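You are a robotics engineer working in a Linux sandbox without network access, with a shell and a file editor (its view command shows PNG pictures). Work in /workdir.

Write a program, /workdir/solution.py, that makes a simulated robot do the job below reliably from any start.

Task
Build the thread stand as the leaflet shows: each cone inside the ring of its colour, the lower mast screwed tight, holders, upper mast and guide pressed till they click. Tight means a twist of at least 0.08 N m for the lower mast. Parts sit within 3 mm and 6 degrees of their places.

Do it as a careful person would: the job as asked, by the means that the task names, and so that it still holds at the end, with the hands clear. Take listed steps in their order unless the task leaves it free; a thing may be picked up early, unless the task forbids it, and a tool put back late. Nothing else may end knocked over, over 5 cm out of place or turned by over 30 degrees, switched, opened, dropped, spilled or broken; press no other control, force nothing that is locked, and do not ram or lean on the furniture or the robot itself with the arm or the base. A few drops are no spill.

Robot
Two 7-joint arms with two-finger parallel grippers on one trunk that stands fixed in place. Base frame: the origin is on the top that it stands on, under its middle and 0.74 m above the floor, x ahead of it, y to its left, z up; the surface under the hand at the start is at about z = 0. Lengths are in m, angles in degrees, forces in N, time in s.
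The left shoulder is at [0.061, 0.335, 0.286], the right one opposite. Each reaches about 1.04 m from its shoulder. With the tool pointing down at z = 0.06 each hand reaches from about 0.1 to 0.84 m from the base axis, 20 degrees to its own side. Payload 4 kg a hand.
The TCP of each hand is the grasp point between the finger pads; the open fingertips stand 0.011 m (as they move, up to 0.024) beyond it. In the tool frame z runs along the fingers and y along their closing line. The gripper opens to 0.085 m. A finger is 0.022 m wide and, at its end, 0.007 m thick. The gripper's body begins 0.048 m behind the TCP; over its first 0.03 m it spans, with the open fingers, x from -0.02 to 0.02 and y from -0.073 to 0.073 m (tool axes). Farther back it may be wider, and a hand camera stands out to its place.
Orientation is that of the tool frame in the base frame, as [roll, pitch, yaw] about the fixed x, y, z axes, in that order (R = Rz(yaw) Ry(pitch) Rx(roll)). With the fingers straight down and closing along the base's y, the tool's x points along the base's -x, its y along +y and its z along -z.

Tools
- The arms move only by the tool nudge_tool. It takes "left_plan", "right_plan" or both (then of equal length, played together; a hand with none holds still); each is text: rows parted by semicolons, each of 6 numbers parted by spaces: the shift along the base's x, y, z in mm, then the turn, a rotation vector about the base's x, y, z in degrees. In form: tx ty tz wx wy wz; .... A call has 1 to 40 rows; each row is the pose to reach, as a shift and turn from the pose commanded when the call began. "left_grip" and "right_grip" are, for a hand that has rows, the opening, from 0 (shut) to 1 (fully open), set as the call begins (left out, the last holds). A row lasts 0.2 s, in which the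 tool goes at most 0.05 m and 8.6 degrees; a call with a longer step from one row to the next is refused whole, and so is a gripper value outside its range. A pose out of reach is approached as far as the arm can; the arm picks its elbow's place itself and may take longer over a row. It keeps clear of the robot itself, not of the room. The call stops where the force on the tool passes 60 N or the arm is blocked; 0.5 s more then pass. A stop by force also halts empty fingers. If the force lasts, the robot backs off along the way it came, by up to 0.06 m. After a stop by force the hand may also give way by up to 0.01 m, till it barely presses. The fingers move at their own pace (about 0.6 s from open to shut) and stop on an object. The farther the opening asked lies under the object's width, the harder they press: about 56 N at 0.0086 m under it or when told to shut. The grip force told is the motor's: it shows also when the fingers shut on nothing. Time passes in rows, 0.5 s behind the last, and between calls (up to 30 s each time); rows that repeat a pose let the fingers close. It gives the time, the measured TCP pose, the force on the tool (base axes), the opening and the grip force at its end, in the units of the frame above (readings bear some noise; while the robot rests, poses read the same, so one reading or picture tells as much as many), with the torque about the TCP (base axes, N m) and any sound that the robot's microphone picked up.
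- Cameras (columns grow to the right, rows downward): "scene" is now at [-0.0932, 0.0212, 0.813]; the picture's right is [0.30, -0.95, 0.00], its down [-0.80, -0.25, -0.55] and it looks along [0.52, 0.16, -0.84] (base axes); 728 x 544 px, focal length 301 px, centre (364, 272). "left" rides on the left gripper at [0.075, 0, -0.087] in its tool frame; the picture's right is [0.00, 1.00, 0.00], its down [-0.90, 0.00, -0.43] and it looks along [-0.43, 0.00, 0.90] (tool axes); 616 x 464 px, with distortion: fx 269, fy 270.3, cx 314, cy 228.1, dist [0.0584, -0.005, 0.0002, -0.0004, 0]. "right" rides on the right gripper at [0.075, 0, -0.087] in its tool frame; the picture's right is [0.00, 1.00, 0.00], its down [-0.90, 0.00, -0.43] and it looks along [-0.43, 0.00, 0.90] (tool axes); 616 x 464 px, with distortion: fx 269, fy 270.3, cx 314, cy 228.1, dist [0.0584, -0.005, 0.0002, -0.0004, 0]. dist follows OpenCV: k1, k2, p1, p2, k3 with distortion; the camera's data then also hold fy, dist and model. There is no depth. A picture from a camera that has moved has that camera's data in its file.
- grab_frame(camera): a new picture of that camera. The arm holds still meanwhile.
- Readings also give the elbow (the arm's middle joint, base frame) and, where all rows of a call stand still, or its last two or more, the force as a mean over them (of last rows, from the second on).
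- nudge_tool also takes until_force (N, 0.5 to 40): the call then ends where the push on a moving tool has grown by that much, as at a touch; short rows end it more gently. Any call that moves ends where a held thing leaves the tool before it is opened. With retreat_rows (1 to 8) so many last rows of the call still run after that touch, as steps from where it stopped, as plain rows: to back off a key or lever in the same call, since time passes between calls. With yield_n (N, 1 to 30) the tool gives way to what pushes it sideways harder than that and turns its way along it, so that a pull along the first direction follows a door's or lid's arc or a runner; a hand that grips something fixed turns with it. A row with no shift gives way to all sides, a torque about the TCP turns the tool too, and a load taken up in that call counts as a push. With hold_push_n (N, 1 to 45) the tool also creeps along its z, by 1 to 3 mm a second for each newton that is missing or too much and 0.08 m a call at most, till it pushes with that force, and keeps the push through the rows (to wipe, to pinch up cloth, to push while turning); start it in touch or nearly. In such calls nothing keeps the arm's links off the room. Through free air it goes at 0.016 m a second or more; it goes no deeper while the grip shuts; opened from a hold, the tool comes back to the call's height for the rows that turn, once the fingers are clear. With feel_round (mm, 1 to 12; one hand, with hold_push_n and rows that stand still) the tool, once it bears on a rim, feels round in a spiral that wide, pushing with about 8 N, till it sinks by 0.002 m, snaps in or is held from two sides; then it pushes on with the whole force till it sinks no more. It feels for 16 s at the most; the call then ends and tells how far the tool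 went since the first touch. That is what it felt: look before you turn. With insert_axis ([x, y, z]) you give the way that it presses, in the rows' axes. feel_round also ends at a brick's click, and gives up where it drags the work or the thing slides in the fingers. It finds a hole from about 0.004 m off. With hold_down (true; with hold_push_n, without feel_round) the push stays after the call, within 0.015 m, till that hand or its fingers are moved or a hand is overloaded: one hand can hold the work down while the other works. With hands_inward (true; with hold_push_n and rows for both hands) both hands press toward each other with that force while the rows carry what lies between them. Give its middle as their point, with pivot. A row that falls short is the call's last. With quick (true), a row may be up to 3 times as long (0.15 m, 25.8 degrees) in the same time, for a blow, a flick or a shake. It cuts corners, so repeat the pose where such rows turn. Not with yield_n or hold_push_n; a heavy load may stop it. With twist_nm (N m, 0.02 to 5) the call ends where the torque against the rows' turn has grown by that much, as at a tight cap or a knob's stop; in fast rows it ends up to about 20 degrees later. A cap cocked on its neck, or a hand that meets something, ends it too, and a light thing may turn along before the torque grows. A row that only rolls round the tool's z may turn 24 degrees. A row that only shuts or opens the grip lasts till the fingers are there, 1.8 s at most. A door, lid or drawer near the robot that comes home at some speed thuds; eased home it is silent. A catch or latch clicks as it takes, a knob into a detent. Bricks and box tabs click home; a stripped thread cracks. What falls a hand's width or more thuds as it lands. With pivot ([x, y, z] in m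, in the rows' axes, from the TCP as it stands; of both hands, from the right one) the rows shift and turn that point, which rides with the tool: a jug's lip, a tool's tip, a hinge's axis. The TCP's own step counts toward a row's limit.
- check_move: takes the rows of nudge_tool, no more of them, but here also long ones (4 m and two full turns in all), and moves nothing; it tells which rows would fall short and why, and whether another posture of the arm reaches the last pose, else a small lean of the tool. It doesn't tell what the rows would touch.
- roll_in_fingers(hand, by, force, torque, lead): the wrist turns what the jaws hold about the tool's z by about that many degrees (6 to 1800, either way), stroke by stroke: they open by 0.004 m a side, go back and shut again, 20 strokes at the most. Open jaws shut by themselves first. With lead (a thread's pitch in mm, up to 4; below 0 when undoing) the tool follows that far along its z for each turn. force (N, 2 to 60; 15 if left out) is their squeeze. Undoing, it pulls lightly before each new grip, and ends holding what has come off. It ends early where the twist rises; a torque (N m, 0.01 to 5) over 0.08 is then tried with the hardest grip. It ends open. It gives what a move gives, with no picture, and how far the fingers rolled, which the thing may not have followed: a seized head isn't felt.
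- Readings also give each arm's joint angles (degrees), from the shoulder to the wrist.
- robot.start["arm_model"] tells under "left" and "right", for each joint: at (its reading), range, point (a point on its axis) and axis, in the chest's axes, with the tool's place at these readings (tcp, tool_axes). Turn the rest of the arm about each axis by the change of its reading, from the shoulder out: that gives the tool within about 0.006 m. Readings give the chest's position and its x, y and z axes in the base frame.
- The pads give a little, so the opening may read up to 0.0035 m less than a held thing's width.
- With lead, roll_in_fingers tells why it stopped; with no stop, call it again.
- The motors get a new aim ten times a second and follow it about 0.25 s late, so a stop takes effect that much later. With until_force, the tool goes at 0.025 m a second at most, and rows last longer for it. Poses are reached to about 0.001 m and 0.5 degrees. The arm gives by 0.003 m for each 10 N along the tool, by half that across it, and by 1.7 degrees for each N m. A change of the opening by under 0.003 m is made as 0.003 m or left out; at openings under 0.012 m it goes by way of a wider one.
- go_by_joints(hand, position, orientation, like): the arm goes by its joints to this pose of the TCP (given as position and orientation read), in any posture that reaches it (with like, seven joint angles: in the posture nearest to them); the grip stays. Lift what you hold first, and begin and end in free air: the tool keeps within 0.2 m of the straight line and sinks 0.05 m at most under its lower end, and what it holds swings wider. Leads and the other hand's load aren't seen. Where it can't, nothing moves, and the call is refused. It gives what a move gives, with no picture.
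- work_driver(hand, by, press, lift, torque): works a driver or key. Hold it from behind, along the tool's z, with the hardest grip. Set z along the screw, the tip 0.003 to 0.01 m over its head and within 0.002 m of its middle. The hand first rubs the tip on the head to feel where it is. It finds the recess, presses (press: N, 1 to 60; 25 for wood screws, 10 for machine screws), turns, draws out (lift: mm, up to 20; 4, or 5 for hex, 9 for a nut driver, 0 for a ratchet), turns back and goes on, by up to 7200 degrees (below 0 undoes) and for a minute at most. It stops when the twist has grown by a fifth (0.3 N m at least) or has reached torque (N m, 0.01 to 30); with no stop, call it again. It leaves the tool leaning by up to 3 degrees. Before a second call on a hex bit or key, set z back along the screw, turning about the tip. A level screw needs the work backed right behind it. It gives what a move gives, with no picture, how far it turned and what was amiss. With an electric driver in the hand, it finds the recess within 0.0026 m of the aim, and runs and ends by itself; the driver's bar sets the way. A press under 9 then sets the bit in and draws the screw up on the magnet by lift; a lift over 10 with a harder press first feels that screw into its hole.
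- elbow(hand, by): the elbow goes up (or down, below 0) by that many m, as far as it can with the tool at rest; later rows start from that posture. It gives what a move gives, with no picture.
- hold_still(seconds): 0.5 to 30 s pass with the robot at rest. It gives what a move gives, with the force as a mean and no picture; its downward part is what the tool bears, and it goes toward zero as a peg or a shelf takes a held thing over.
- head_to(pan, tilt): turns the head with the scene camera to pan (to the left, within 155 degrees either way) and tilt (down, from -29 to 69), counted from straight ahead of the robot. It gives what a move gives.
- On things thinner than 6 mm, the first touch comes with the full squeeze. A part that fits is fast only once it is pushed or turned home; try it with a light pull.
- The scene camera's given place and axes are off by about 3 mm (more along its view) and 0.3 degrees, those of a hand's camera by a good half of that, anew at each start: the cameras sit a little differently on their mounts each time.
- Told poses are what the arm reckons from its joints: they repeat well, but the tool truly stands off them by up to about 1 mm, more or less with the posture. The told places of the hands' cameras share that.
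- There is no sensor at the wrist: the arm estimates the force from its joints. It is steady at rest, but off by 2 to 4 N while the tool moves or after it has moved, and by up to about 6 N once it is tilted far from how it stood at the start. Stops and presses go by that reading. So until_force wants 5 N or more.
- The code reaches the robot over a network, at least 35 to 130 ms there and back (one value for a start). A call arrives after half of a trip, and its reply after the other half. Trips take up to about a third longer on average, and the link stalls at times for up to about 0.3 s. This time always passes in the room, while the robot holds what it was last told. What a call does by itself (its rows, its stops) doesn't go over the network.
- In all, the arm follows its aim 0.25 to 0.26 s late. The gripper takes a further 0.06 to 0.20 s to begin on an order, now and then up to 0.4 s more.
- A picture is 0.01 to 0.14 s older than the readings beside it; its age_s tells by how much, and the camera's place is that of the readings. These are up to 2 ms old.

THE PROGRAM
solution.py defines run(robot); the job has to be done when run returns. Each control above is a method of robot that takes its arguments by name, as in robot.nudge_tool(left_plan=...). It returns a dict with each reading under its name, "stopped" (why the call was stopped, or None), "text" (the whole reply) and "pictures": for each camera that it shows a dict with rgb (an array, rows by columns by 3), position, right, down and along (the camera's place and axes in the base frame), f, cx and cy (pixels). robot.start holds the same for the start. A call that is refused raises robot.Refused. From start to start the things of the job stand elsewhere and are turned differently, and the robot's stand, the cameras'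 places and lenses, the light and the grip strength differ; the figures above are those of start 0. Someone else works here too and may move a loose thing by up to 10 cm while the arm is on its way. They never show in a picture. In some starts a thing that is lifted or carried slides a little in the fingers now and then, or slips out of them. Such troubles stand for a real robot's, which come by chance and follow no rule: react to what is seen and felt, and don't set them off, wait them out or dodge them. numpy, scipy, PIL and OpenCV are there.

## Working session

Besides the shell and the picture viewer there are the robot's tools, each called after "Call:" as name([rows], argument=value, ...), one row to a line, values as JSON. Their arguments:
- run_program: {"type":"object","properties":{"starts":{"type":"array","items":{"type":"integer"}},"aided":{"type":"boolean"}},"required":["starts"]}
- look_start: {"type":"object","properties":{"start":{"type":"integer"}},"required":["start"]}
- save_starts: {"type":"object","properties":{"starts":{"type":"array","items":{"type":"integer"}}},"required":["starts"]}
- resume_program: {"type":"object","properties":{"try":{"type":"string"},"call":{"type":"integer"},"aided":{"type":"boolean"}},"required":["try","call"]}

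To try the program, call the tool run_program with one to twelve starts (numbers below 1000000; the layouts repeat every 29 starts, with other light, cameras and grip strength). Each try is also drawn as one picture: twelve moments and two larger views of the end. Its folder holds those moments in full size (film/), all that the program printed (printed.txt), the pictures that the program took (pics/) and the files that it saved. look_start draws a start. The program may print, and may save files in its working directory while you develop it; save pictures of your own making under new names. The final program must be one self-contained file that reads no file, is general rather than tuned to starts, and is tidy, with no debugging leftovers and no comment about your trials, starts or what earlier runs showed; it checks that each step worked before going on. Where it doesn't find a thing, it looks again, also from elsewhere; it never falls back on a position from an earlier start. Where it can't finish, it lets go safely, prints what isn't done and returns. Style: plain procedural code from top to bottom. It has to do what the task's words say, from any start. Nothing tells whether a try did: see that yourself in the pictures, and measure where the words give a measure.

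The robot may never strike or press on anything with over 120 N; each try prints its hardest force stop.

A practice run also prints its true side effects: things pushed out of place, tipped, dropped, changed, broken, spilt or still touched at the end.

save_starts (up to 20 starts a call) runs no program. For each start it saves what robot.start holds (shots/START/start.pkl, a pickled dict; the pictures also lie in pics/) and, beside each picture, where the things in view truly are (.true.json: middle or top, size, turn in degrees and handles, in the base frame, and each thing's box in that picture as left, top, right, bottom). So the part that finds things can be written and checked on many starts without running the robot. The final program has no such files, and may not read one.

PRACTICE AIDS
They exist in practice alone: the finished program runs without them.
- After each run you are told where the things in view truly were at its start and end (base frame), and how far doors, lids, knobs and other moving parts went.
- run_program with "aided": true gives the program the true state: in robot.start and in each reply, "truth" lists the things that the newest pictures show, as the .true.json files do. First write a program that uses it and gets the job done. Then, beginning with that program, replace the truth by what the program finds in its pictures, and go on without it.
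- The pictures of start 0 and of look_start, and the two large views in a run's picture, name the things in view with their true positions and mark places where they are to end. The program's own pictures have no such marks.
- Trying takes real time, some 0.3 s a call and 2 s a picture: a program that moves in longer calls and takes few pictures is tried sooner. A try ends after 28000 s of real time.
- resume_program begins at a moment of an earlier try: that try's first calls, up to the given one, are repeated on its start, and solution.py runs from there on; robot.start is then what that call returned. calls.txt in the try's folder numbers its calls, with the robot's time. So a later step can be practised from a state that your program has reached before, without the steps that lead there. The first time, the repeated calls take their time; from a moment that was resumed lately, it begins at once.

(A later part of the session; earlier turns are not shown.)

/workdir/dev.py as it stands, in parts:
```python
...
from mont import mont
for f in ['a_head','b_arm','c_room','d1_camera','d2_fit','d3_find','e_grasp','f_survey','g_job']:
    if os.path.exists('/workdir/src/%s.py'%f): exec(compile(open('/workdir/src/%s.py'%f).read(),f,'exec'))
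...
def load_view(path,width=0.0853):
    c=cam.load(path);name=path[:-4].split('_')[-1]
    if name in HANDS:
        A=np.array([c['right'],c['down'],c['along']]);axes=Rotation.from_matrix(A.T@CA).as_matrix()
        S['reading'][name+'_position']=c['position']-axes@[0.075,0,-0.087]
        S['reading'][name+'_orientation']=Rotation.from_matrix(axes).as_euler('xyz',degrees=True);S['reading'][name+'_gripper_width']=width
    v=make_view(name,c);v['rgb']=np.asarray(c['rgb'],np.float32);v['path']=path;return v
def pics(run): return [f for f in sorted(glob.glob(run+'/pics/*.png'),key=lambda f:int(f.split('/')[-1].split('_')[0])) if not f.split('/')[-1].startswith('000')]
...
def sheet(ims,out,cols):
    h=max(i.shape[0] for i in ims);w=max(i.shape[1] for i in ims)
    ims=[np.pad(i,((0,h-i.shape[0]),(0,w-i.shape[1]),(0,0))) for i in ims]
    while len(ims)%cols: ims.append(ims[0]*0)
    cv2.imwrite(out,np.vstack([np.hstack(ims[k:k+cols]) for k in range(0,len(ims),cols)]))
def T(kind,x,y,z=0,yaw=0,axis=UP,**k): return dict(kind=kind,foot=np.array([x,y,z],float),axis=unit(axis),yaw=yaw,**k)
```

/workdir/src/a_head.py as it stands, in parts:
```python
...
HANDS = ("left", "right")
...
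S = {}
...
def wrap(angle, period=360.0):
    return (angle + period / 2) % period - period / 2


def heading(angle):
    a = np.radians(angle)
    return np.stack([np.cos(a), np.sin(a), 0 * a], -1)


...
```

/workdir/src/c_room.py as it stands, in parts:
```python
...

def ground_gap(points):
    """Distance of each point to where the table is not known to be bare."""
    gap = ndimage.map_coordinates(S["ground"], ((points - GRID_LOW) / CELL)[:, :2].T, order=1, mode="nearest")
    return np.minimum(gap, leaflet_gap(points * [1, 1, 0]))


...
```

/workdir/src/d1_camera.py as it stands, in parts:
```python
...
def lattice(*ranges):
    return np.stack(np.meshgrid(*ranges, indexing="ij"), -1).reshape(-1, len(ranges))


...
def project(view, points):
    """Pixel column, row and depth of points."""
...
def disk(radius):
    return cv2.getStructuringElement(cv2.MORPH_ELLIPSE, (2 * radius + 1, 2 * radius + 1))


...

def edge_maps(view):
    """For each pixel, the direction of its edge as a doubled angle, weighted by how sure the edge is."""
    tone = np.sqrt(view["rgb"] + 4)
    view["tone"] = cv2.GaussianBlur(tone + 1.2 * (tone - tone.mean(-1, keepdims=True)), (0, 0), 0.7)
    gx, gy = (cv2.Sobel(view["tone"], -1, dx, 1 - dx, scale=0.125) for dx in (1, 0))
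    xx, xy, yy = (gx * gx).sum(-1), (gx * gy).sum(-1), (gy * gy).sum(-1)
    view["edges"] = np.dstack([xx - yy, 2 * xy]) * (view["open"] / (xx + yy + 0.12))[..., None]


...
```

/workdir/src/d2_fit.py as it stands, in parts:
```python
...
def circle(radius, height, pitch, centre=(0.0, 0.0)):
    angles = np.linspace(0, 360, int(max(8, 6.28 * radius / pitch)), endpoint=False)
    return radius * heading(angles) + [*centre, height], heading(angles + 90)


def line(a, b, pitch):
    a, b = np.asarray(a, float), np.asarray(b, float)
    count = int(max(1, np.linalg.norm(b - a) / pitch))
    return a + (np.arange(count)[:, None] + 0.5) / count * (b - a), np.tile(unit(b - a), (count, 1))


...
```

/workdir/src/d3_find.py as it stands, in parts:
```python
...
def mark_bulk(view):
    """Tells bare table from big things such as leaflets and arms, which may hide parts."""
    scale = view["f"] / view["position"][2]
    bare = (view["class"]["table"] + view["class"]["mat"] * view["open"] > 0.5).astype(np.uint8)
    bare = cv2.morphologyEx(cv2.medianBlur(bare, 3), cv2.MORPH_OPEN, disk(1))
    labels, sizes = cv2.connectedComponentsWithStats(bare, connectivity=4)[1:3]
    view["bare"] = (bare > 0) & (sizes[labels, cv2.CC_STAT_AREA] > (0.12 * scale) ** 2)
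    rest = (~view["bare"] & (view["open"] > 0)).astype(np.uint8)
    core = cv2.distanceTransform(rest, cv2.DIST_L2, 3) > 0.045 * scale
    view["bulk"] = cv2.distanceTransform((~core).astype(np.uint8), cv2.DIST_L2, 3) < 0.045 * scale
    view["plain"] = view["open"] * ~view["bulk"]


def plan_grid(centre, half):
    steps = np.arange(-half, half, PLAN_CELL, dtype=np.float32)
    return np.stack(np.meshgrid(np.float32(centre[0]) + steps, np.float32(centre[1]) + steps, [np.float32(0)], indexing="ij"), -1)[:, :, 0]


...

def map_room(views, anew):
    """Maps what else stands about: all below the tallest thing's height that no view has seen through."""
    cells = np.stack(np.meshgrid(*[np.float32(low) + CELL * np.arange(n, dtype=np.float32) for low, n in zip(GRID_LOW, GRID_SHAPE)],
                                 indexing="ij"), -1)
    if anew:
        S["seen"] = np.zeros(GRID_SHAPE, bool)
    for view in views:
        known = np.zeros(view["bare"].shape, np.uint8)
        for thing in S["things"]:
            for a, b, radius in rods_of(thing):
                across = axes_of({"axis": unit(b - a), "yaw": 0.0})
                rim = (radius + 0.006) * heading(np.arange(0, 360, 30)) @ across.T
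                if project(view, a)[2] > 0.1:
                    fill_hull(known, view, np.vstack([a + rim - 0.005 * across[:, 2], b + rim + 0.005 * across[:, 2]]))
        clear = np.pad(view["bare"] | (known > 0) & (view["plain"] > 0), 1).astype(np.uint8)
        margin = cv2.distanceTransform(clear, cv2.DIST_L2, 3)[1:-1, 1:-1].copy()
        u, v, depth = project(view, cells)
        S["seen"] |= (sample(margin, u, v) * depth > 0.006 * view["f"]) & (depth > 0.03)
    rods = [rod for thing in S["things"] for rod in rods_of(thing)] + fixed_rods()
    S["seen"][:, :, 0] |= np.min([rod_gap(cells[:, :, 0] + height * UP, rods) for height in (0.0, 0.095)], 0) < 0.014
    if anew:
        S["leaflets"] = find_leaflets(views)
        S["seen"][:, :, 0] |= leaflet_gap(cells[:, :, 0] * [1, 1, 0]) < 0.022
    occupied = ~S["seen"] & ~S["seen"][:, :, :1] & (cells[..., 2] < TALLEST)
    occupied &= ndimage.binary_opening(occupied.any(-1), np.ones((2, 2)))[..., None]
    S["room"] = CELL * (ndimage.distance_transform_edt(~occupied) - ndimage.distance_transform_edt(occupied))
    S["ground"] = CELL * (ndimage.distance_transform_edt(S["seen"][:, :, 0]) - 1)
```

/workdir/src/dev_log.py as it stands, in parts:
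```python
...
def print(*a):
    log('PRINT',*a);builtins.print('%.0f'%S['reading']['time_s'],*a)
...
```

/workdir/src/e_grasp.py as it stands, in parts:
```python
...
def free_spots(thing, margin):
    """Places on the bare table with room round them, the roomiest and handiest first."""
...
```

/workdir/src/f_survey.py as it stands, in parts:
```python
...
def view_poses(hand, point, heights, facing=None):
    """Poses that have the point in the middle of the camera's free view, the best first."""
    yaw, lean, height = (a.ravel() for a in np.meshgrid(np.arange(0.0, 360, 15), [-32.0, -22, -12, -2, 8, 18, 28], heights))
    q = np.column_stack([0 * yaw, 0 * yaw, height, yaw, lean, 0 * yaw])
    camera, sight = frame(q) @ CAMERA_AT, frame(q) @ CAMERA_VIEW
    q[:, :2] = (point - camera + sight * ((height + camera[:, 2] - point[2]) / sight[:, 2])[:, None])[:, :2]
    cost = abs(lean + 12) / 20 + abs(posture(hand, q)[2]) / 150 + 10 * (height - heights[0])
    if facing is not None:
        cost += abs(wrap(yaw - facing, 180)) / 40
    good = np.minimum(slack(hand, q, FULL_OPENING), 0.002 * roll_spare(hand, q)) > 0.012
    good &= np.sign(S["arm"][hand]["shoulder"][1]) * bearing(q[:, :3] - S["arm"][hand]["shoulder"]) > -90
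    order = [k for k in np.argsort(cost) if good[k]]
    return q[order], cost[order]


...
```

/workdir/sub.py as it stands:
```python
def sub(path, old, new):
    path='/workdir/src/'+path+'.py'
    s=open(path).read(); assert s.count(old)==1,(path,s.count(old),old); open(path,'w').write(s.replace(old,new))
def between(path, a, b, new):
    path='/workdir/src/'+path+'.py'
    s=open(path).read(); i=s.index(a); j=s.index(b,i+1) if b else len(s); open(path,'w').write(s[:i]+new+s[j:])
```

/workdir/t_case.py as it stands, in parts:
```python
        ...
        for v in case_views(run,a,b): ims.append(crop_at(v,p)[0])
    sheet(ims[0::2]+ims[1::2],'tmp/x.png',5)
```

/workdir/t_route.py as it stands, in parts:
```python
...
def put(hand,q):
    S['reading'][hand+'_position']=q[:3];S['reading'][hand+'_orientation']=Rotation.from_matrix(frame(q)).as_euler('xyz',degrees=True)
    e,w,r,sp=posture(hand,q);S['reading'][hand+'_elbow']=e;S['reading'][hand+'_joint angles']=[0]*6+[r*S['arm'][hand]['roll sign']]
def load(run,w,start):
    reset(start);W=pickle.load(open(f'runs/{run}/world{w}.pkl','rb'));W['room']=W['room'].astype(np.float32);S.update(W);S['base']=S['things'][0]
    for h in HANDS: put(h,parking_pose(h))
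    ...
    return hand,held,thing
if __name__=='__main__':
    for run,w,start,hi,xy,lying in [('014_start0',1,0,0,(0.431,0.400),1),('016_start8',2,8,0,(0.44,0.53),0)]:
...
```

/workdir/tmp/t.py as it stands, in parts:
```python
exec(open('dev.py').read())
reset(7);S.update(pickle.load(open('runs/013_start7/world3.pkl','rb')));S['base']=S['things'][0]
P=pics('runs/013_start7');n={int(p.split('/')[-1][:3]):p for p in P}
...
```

View /workdir/runs/021_start22/film.png

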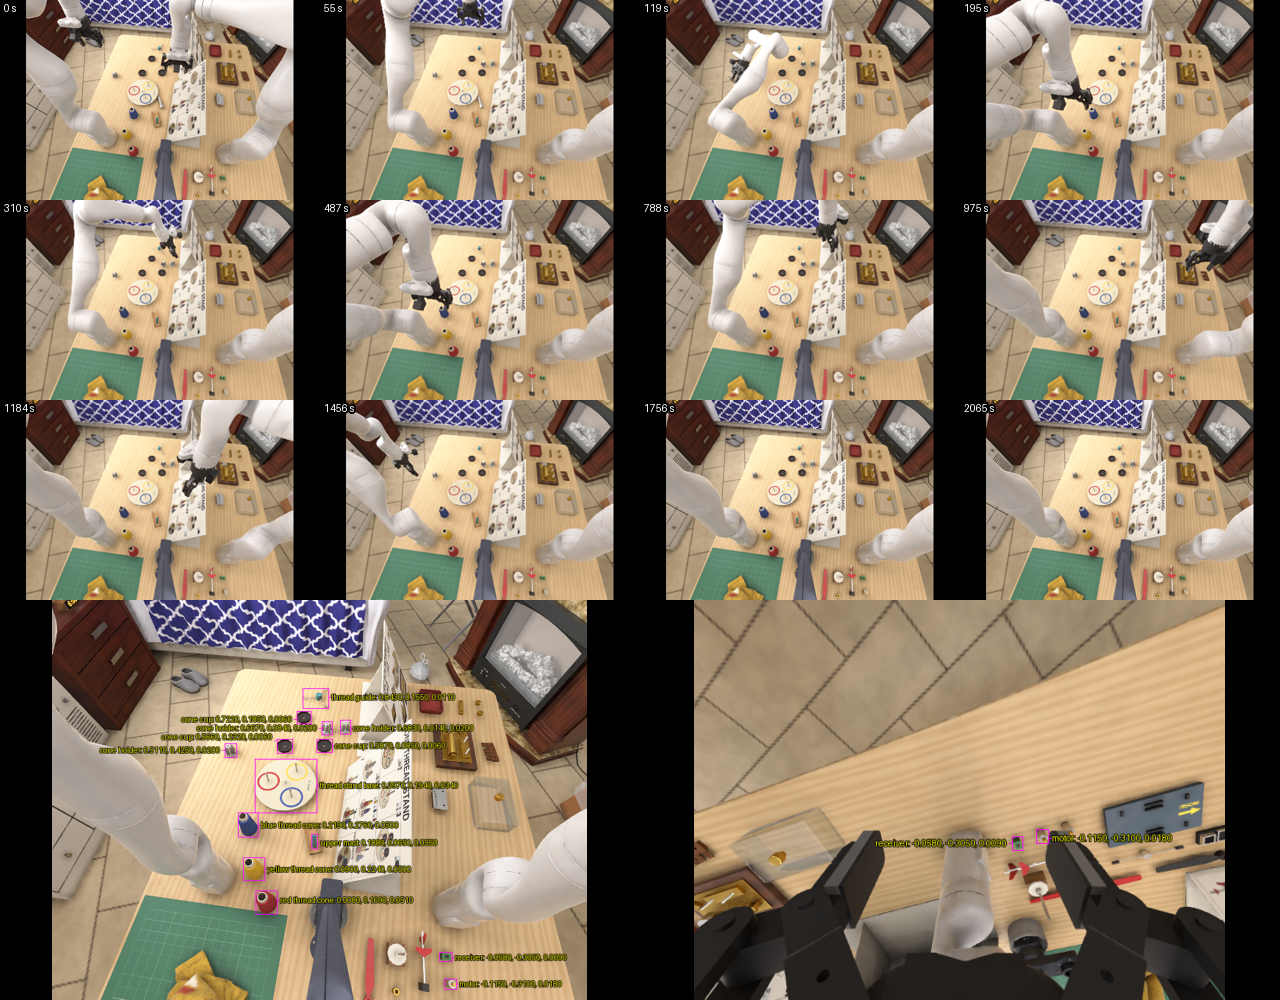

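```bash
cd /workdir; cat > t_table.py <<'E'
from t_route import *
RUNS={0:'015_start0',1:'014_start1',2:'014_start2',3:'013_start3',4:'014_start4',5:'016_start5',6:'018_start6',7:'013_start7',8:'018_start8',9:'018_start9',10:'016_start10',11:'018_start11',12:'018_start12',13:'020_start13',14:'020_start14',15:'020_start15',16:'020_start16',17:'020_start17',18:'021_start18',19:'021_start19',20:'021_start20',21:'021_start21',22:'021_start22'}
def first_views(s,n=8):
    load(RUNS[s],1,s)
    return [load_view(p) for p in pics('runs/'+RUNS[s])[:n]]
def mosaic(views,c=0.005):
    g=lattice(np.arange(1.1,-0.4,-c),np.arange(1.0,-1.0,-c),[0.0]).reshape(300,400,3).astype(np.float32)
    tot=np.zeros((300,400,3));w=np.zeros((300,400))+1e-6
    for v in views:
        u,vv,d=project(v,g);o=cv2.remap(v['open'],u,vv,1)*(d>0.05)*(1-0.98*cv2.remap(v['bulk'].astype(np.float32),u,vv,1))/np.linalg.norm(g-v['position'],axis=-1)**4
        tot+=o[...,None]*cv2.remap(v['rgb'],u,vv,1);w+=o
    return (tot/w[...,None])[:,:,::-1].astype(np.uint8).copy()
def px(p): return int((1.0-p[1])/0.005),int((1.1-p[0])/0.005)
if __name__=='__main__':
    ims=[]
    for s in map(int,sys.argv[1:]):
        vs=first_views(s);im=mosaic(vs)
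        for t in S['things']: cv2.circle(im,px(t['foot']),2,(0,255,0),-1)
        for p in free_spots(T('lower',0,0),0.03): cv2.circle(im,px(p),2,(255,0,255),-1)
        cv2.putText(im,str(s),(5,20),0,0.7,(255,255,255),2);ims.append(im)
    sheet(ims,'tmp/x.png',4)
E
python3 t_table.py 1 2 4 6 8 11 13 15 18 19 21 22
```

```text
(no output)
```

View /workdir/tmp/x.png

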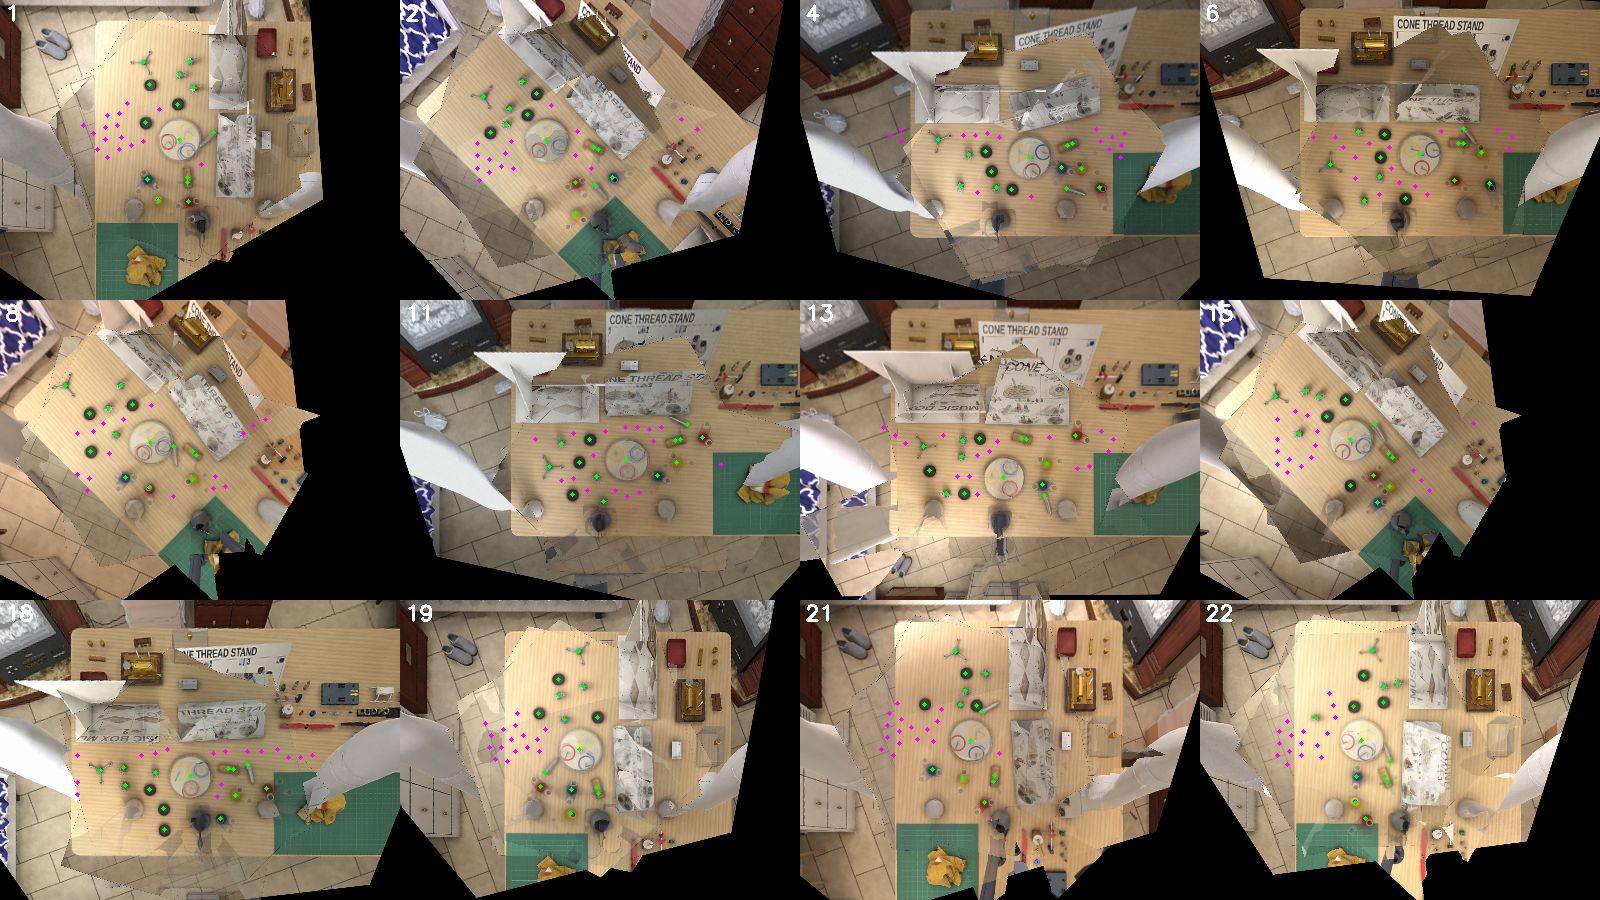

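```bash
cd /workdir; cat > q.py <<'E'
from t_table import *
def find_table_edges(views):
    grid = plan_grid(S["base"]["foot"], 0.8)
    field, weight = 0, 0.02
    for view in views:
        u, v, depth = project(view, grid)
        shown = cv2.erode(cv2.remap(view["open"], u, v, cv2.INTER_LINEAR) * (depth > 0.05), disk(3))
        tone = cv2.GaussianBlur(cv2.remap(view["tone"], u, v, cv2.INTER_LINEAR), (0, 0), 1)
        gy, gx = (cv2.Sobel(tone, -1, dx, 1 - dx, scale=0.125) for dx in (1, 0))
        xx, xy, yy = (gx * gx).sum(-1), (gx * gy).sum(-1), (gy * gy).sum(-1)
        field, weight = field + np.dstack([xx - yy, 2 * xy]) * (shown / (xx + yy + C))[..., None], weight + shown
    points, field = grid[weight > 0.5], (field / weight[..., None])[weight > 0.5]
    feet = np.array([thing["foot"] for thing in S["things"] + S["leaflets"]] + [S["arm"][hand]["shoulder"] for hand in HANDS])
    lines = []
    for turn in np.arange(0, 360, 0.5):
        out, last = heading(turn), (feet @ heading(turn)).max()
        bins = np.maximum((points @ out - last) / 0.004, 0).astype(int)
        score = np.bincount(bins, field @ heading(2 * turn)[:2]) / (np.bincount(bins) + 150)
        score[:4]=0
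        lines.append((score.max(), turn, last + 0.004 * score.argmax()))
    lines.sort(reverse=True)
    return [line for k, line in enumerate(lines) if all(abs(wrap(line[1] - other[1])) > 20 for other in lines[:k])][:6]
C=0.12
ims=[]
for s in map(int,sys.argv[1:]):
    vs=first_views(s);im=mosaic(vs);t0=time.time();L=find_table_edges(vs)
    print(s,'%.1fs'%(time.time()-t0),' '.join('%.2f/%.0f/%.2f'%l for l in L))
    for sc,turn,d in L:
        if sc>0.1: cv2.line(im,px(d*heading(turn)+2*heading(turn+90)),px(d*heading(turn)-2*heading(turn+90)),(0,0,255) if sc>0.2 else (255,0,0))
    cv2.putText(im,str(s),(5,20),0,0.7,(255,255,255),2);ims.append(im)
sheet(ims,'tmp/x.png',4)
E
python3 q.py 1 2 4 6 8 11 13 15 18 19 21 22
```

```text
1 3.7s 0.46/90/0.52 0.42/360/1.07 0.29/284/0.69 0.14/177/0.03 0.13/224/0.26 0.11/151/0.26
2 4.0s 0.66/315/0.86 0.52/155/0.35 0.36/45/1.05 0.31/226/0.36
4 3.8s 0.51/180/0.08 0.41/0/1.05 0.39/90/0.45 0.17/137/0.25 0.12/270/0.56 0.03/300/1.35
6 3.6s 0.57/200/0.35 0.47/0/1.06 0.31/90/0.50 0.18/135/0.25 0.11/270/0.51
8 4.2s 0.61/314/0.85 0.49/155/0.36 0.33/46/1.14 0.14/188/0.08 0.06/250/0.40
11 4.0s 0.47/200/0.52 0.38/90/0.45 0.37/0/1.05 0.13/270/0.56
13 3.9s 0.40/180/0.08 0.34/358/0.99 0.27/26/1.18 0.20/90/0.55 0.19/270/0.46 0.04/298/0.95
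15 4.2s 0.60/314/0.85 0.54/155/0.35 0.31/46/1.13 0.14/186/0.11
18 3.5s 0.45/180/0.17 0.41/0/0.96 0.30/90/0.65 0.19/156/0.16 0.12/270/0.37
19 3.9s 0.47/90/0.47 0.47/270/0.65 0.40/360/1.04 0.34/296/1.07 0.22/233/0.33 0.18/180/0.06
21 4.0s 0.51/90/0.52 0.42/270/0.61 0.38/0/1.08 0.27/304/1.04 0.17/215/0.43 0.12/181/0.01
22 3.6s 0.46/90/0.53 0.44/360/1.08 0.32/302/1.02 0.32/270/0.60 0.12/149/0.27
```

View /workdir/tmp/x.png

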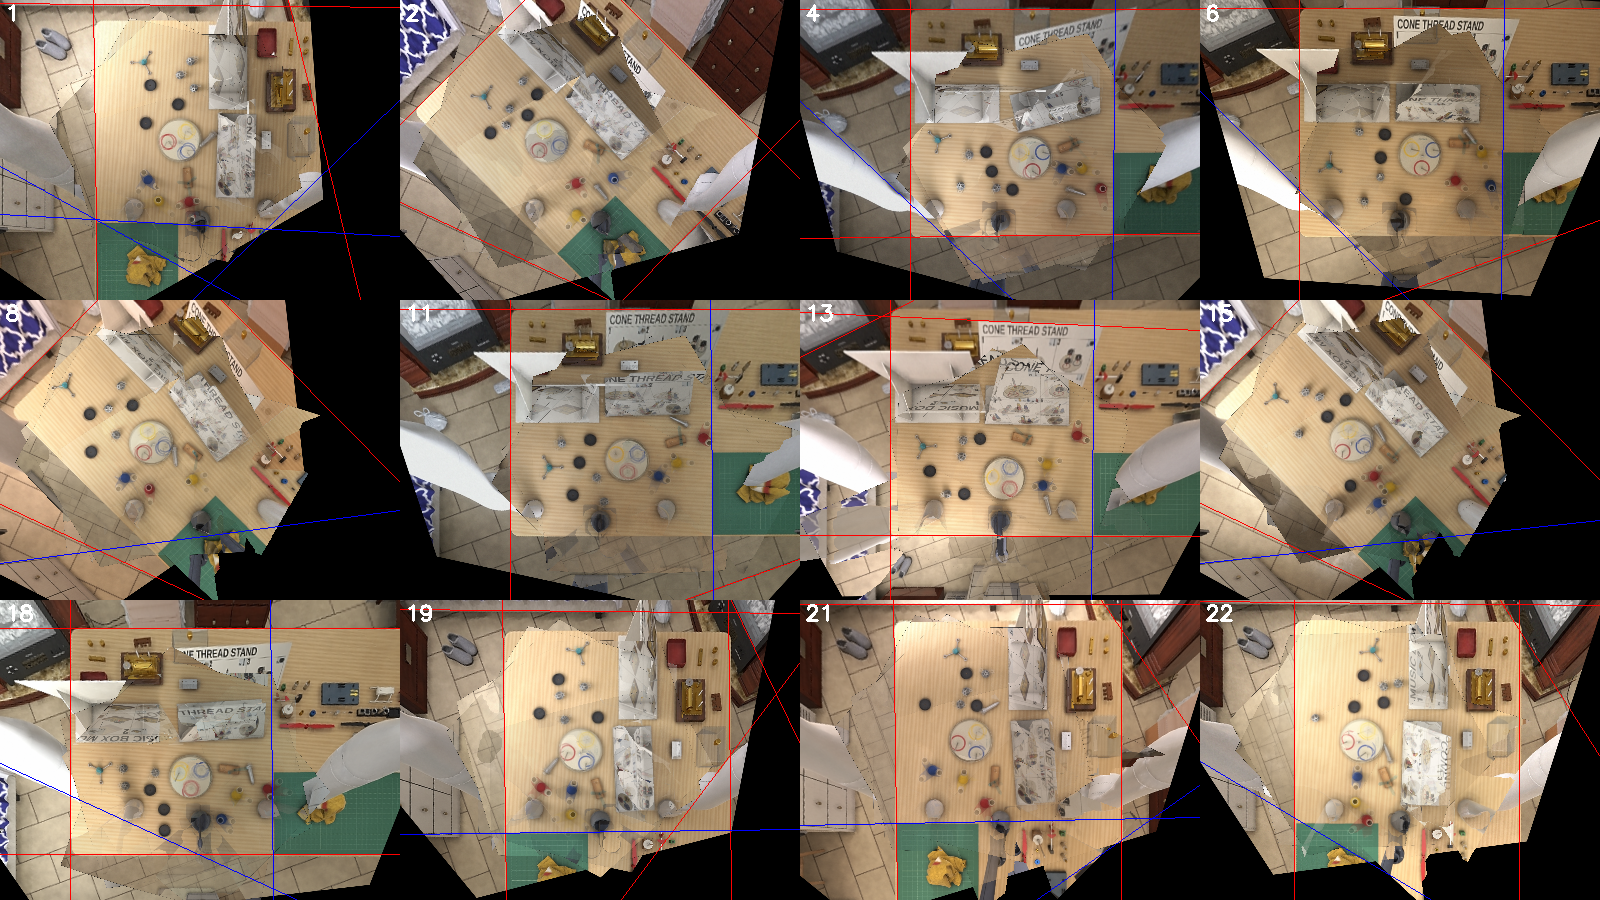

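```bash
cd /workdir; cat > q.py <<'E'
from sub import *
sub('d3_find','''def map_room(views, anew):''','''def find_table_edges(views):
    """The table's edges as (outward direction, distance): long level lines that have all known things on one side."""
    grid, field, weight = plan_grid(S["base"]["foot"], 0.8), 0, 0
    for view in views:
        u, v, depth = project(view, grid)
        shown = cv2.erode(cv2.remap(view["open"], u, v, cv2.INTER_LINEAR) * (depth > 0.05), disk(3))
        tone = cv2.GaussianBlur(cv2.remap(view["tone"], u, v, cv2.INTER_LINEAR), (0, 0), 1)
        field, weight = field + edge_field(tone, 0.06) * shown[..., None], weight + shown
    points, field = grid[weight > 1.5], (field / (weight[..., None] + 0.5))[weight > 1.5]
    feet = np.array([thing["foot"] for thing in S["things"] + S["leaflets"]] + [arm["shoulder"] for arm in S["arm"].values()])
    edges = []
    for turn in np.arange(0, 360, 0.5):
        out = heading(turn)
        first = (feet @ out).max() + 0.01
        strips = np.maximum((points @ out - first) / 0.004, 0).astype(int)
        scores = np.bincount(strips, field @ heading(180 - 2 * turn)[:2]) / (np.bincount(strips) + 150)
        edges += [(out, first + 0.004 * (k + 1)) for k in np.flatnonzero(scores[1:] > 0.16)[:1]]
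    return edges


def map_room(views, anew):''')
sub('d1_camera','''def edge_maps(view):
    """For each pixel, the direction of its edge as a doubled angle, weighted by how sure the edge is."""
    tone = np.sqrt(view["rgb"] + 4)
    view["tone"] = cv2.GaussianBlur(tone + 1.2 * (tone - tone.mean(-1, keepdims=True)), (0, 0), 0.7)
    gx, gy = (cv2.Sobel(view["tone"], -1, dx, 1 - dx, scale=0.125) for dx in (1, 0))
    xx, xy, yy = (gx * gx).sum(-1), (gx * gy).sum(-1), (gy * gy).sum(-1)
    view["edges"] = np.dstack([xx - yy, 2 * xy]) * (view["open"] / (xx + yy + 0.12))[..., None]
''','''def edge_field(tone, faint):
    """For each pixel, the direction of its edge as a doubled angle, weighted by how sure the edge is."""
    gx, gy = (cv2.Sobel(tone, -1, dx, 1 - dx, scale=0.125) for dx in (1, 0))
    xx, xy, yy = (gx * gx).sum(-1), (gx * gy).sum(-1), (gy * gy).sum(-1)
    return np.dstack([xx - yy, 2 * xy]) / (xx + yy + faint)[..., None]


def edge_maps(view):
    tone = np.sqrt(view["rgb"] + 4)
    view["tone"] = cv2.GaussianBlur(tone + 1.2 * (tone - tone.mean(-1, keepdims=True)), (0, 0), 0.7)
    view["edges"] = edge_field(view["tone"], 0.12) * view["open"][..., None]
''')
sub('c_room','''def ground_gap(points):
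    """Distance of each point to where the table is not known to be bare."""
''','''def brink_gap(points):
    """How far inside the table's edges each point lies."""
    return np.min([np.ones(points.shape[:-1])] + [distance - points @ out for out, distance in S["table edges"]], 0)


def ground_gap(points):
    """Distance of each point to where the table is not known to be bare."""
''')
E
python3 q.py; cat > q.py <<'E'
from t_table import *
ims=[]
g=lattice(np.arange(1.1,-0.4,-.005),np.arange(1.0,-1.0,-.005),[0.0]).reshape(300,400,3)
for s in map(int,sys.argv[1:]):
    vs=first_views(s);im=mosaic(vs);S['table edges']=find_table_edges(vs)
    im[abs(brink_gap(g))<0.004]=(0,0,255)
    cv2.putText(im,str(s),(5,20),0,0.7,(255,255,255),2);ims.append(im[30:270,40:360])
sheet(ims,'tmp/x.png',5)
E
python3 q.py 0 1 2 3 4 5 6 7 8 9 10 11 12 13 14 15 16 17 18 19 20 21 22
```

```text
Traceback (most recent call last):
  File "/workdir/q.py", line 5, in <module>
    vs=first_views(s);im=mosaic(vs);S['table edges']=find_table_edges(vs)
  File "/workdir/t_table.py", line 4, in first_views
    load(RUNS[s],1,s)
    ~~~~^^^^^^^^^^^^^
  File "/workdir/t_route.py", line 6, in load
    reset(start);W=pickle.load(open(f'runs/{run}/world{w}.pkl','rb'));W['room']=W['room'].astype(np.float32);S.update(W);S['base']=S['things'][0]
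                               ~~~~^^^^^^^^^^^^^^^^^^^^^^^^^^^^^^^^^
FileNotFoundError: [Errno 2] No such file or directory: 'runs/015_start0/world1.pkl'
```

View /workdir/tmp/x.png

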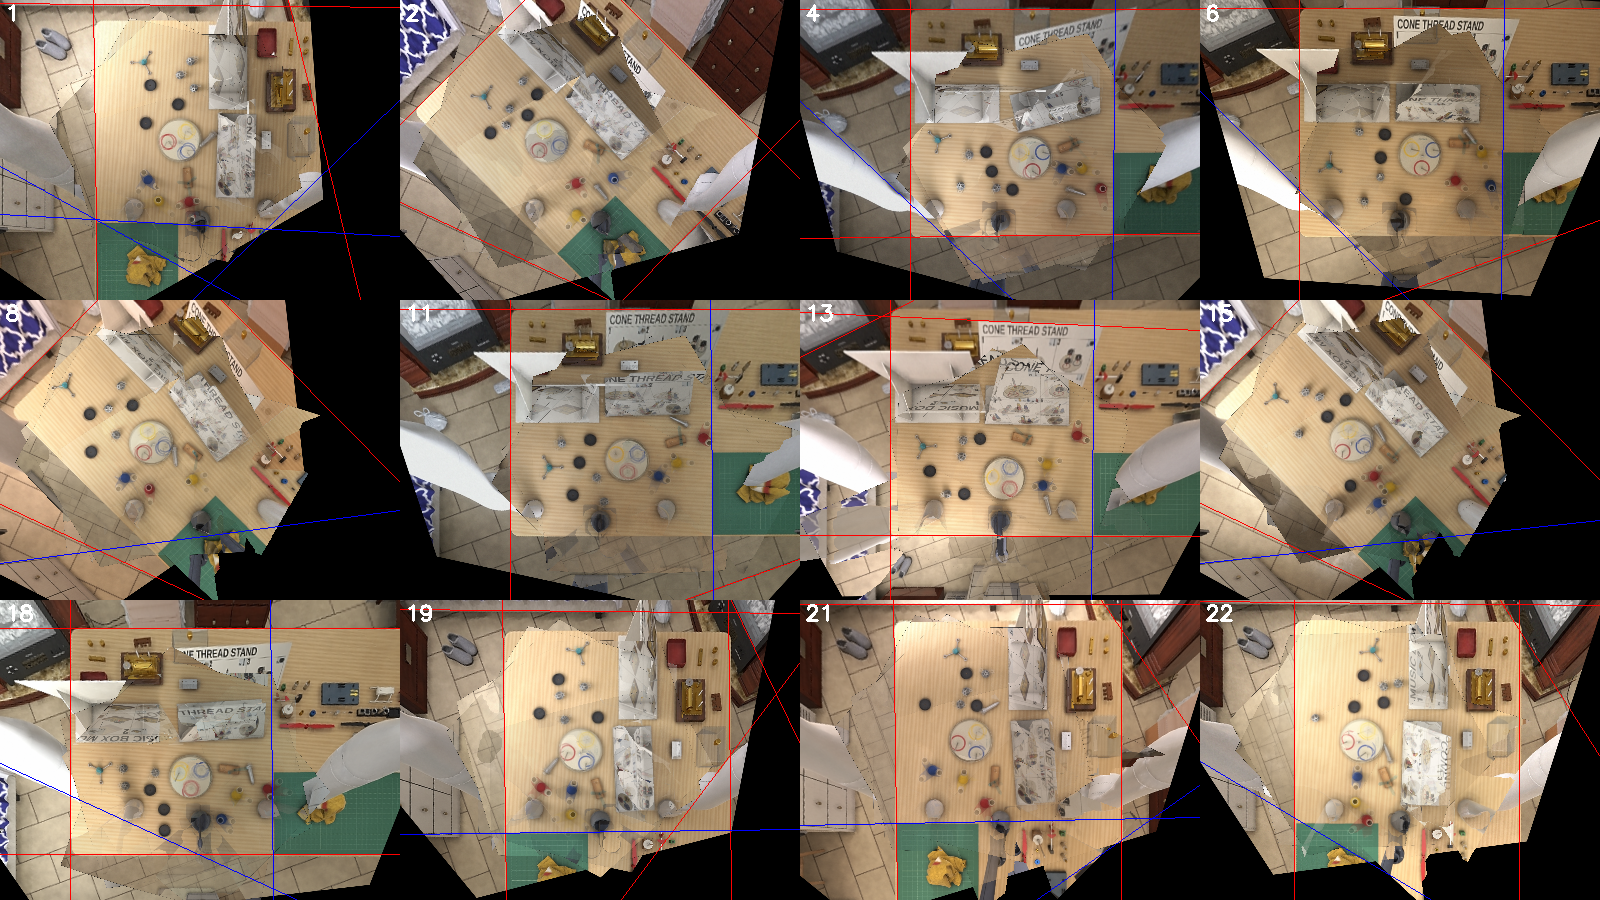

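```bash
cd /workdir; sed -i "s/0:'015_start0'/0:'014_start0'/" t_table.py; python3 q.py 0 1 2 3 4 5 6 7 8 9 10 11 12 13 14 15 16 17 18 19 20 21 22 2>&1 | tail -2; ls runs/*/world1.pkl | tr '\n' ' '
```

```text
runs/013_start3/world1.pkl runs/013_start7/world1.pkl runs/014_start0/world1.pkl runs/014_start1/world1.pkl runs/014_start2/world1.pkl runs/014_start4/world1.pkl runs/016_start10/world1.pkl runs/016_start11/world1.pkl runs/016_start12/world1.pkl runs/016_start13/world1.pkl runs/016_start5/world1.pkl runs/016_start8/world1.pkl runs/018_start11/world1.pkl runs/018_start12/world1.pkl runs/018_start6/world1.pkl runs/018_start8/world1.pkl runs/018_start9/world1.pkl runs/019_start14/world1.pkl runs/019_start15/world1.pkl runs/019_start16/world1.pkl runs/019_start17/world1.pkl runs/019_start19/world1.pkl runs/020_start13/world1.pkl runs/020_start14/world1.pkl runs/020_start15/world1.pkl runs/020_start16/world1.pkl runs/020_start17/world1.pkl runs/021_start18/world1.pkl runs/021_start19/world1.pkl runs/021_start20/world1.pkl runs/021_start21/world1.pkl runs/021_start22/world1.pkl 
```

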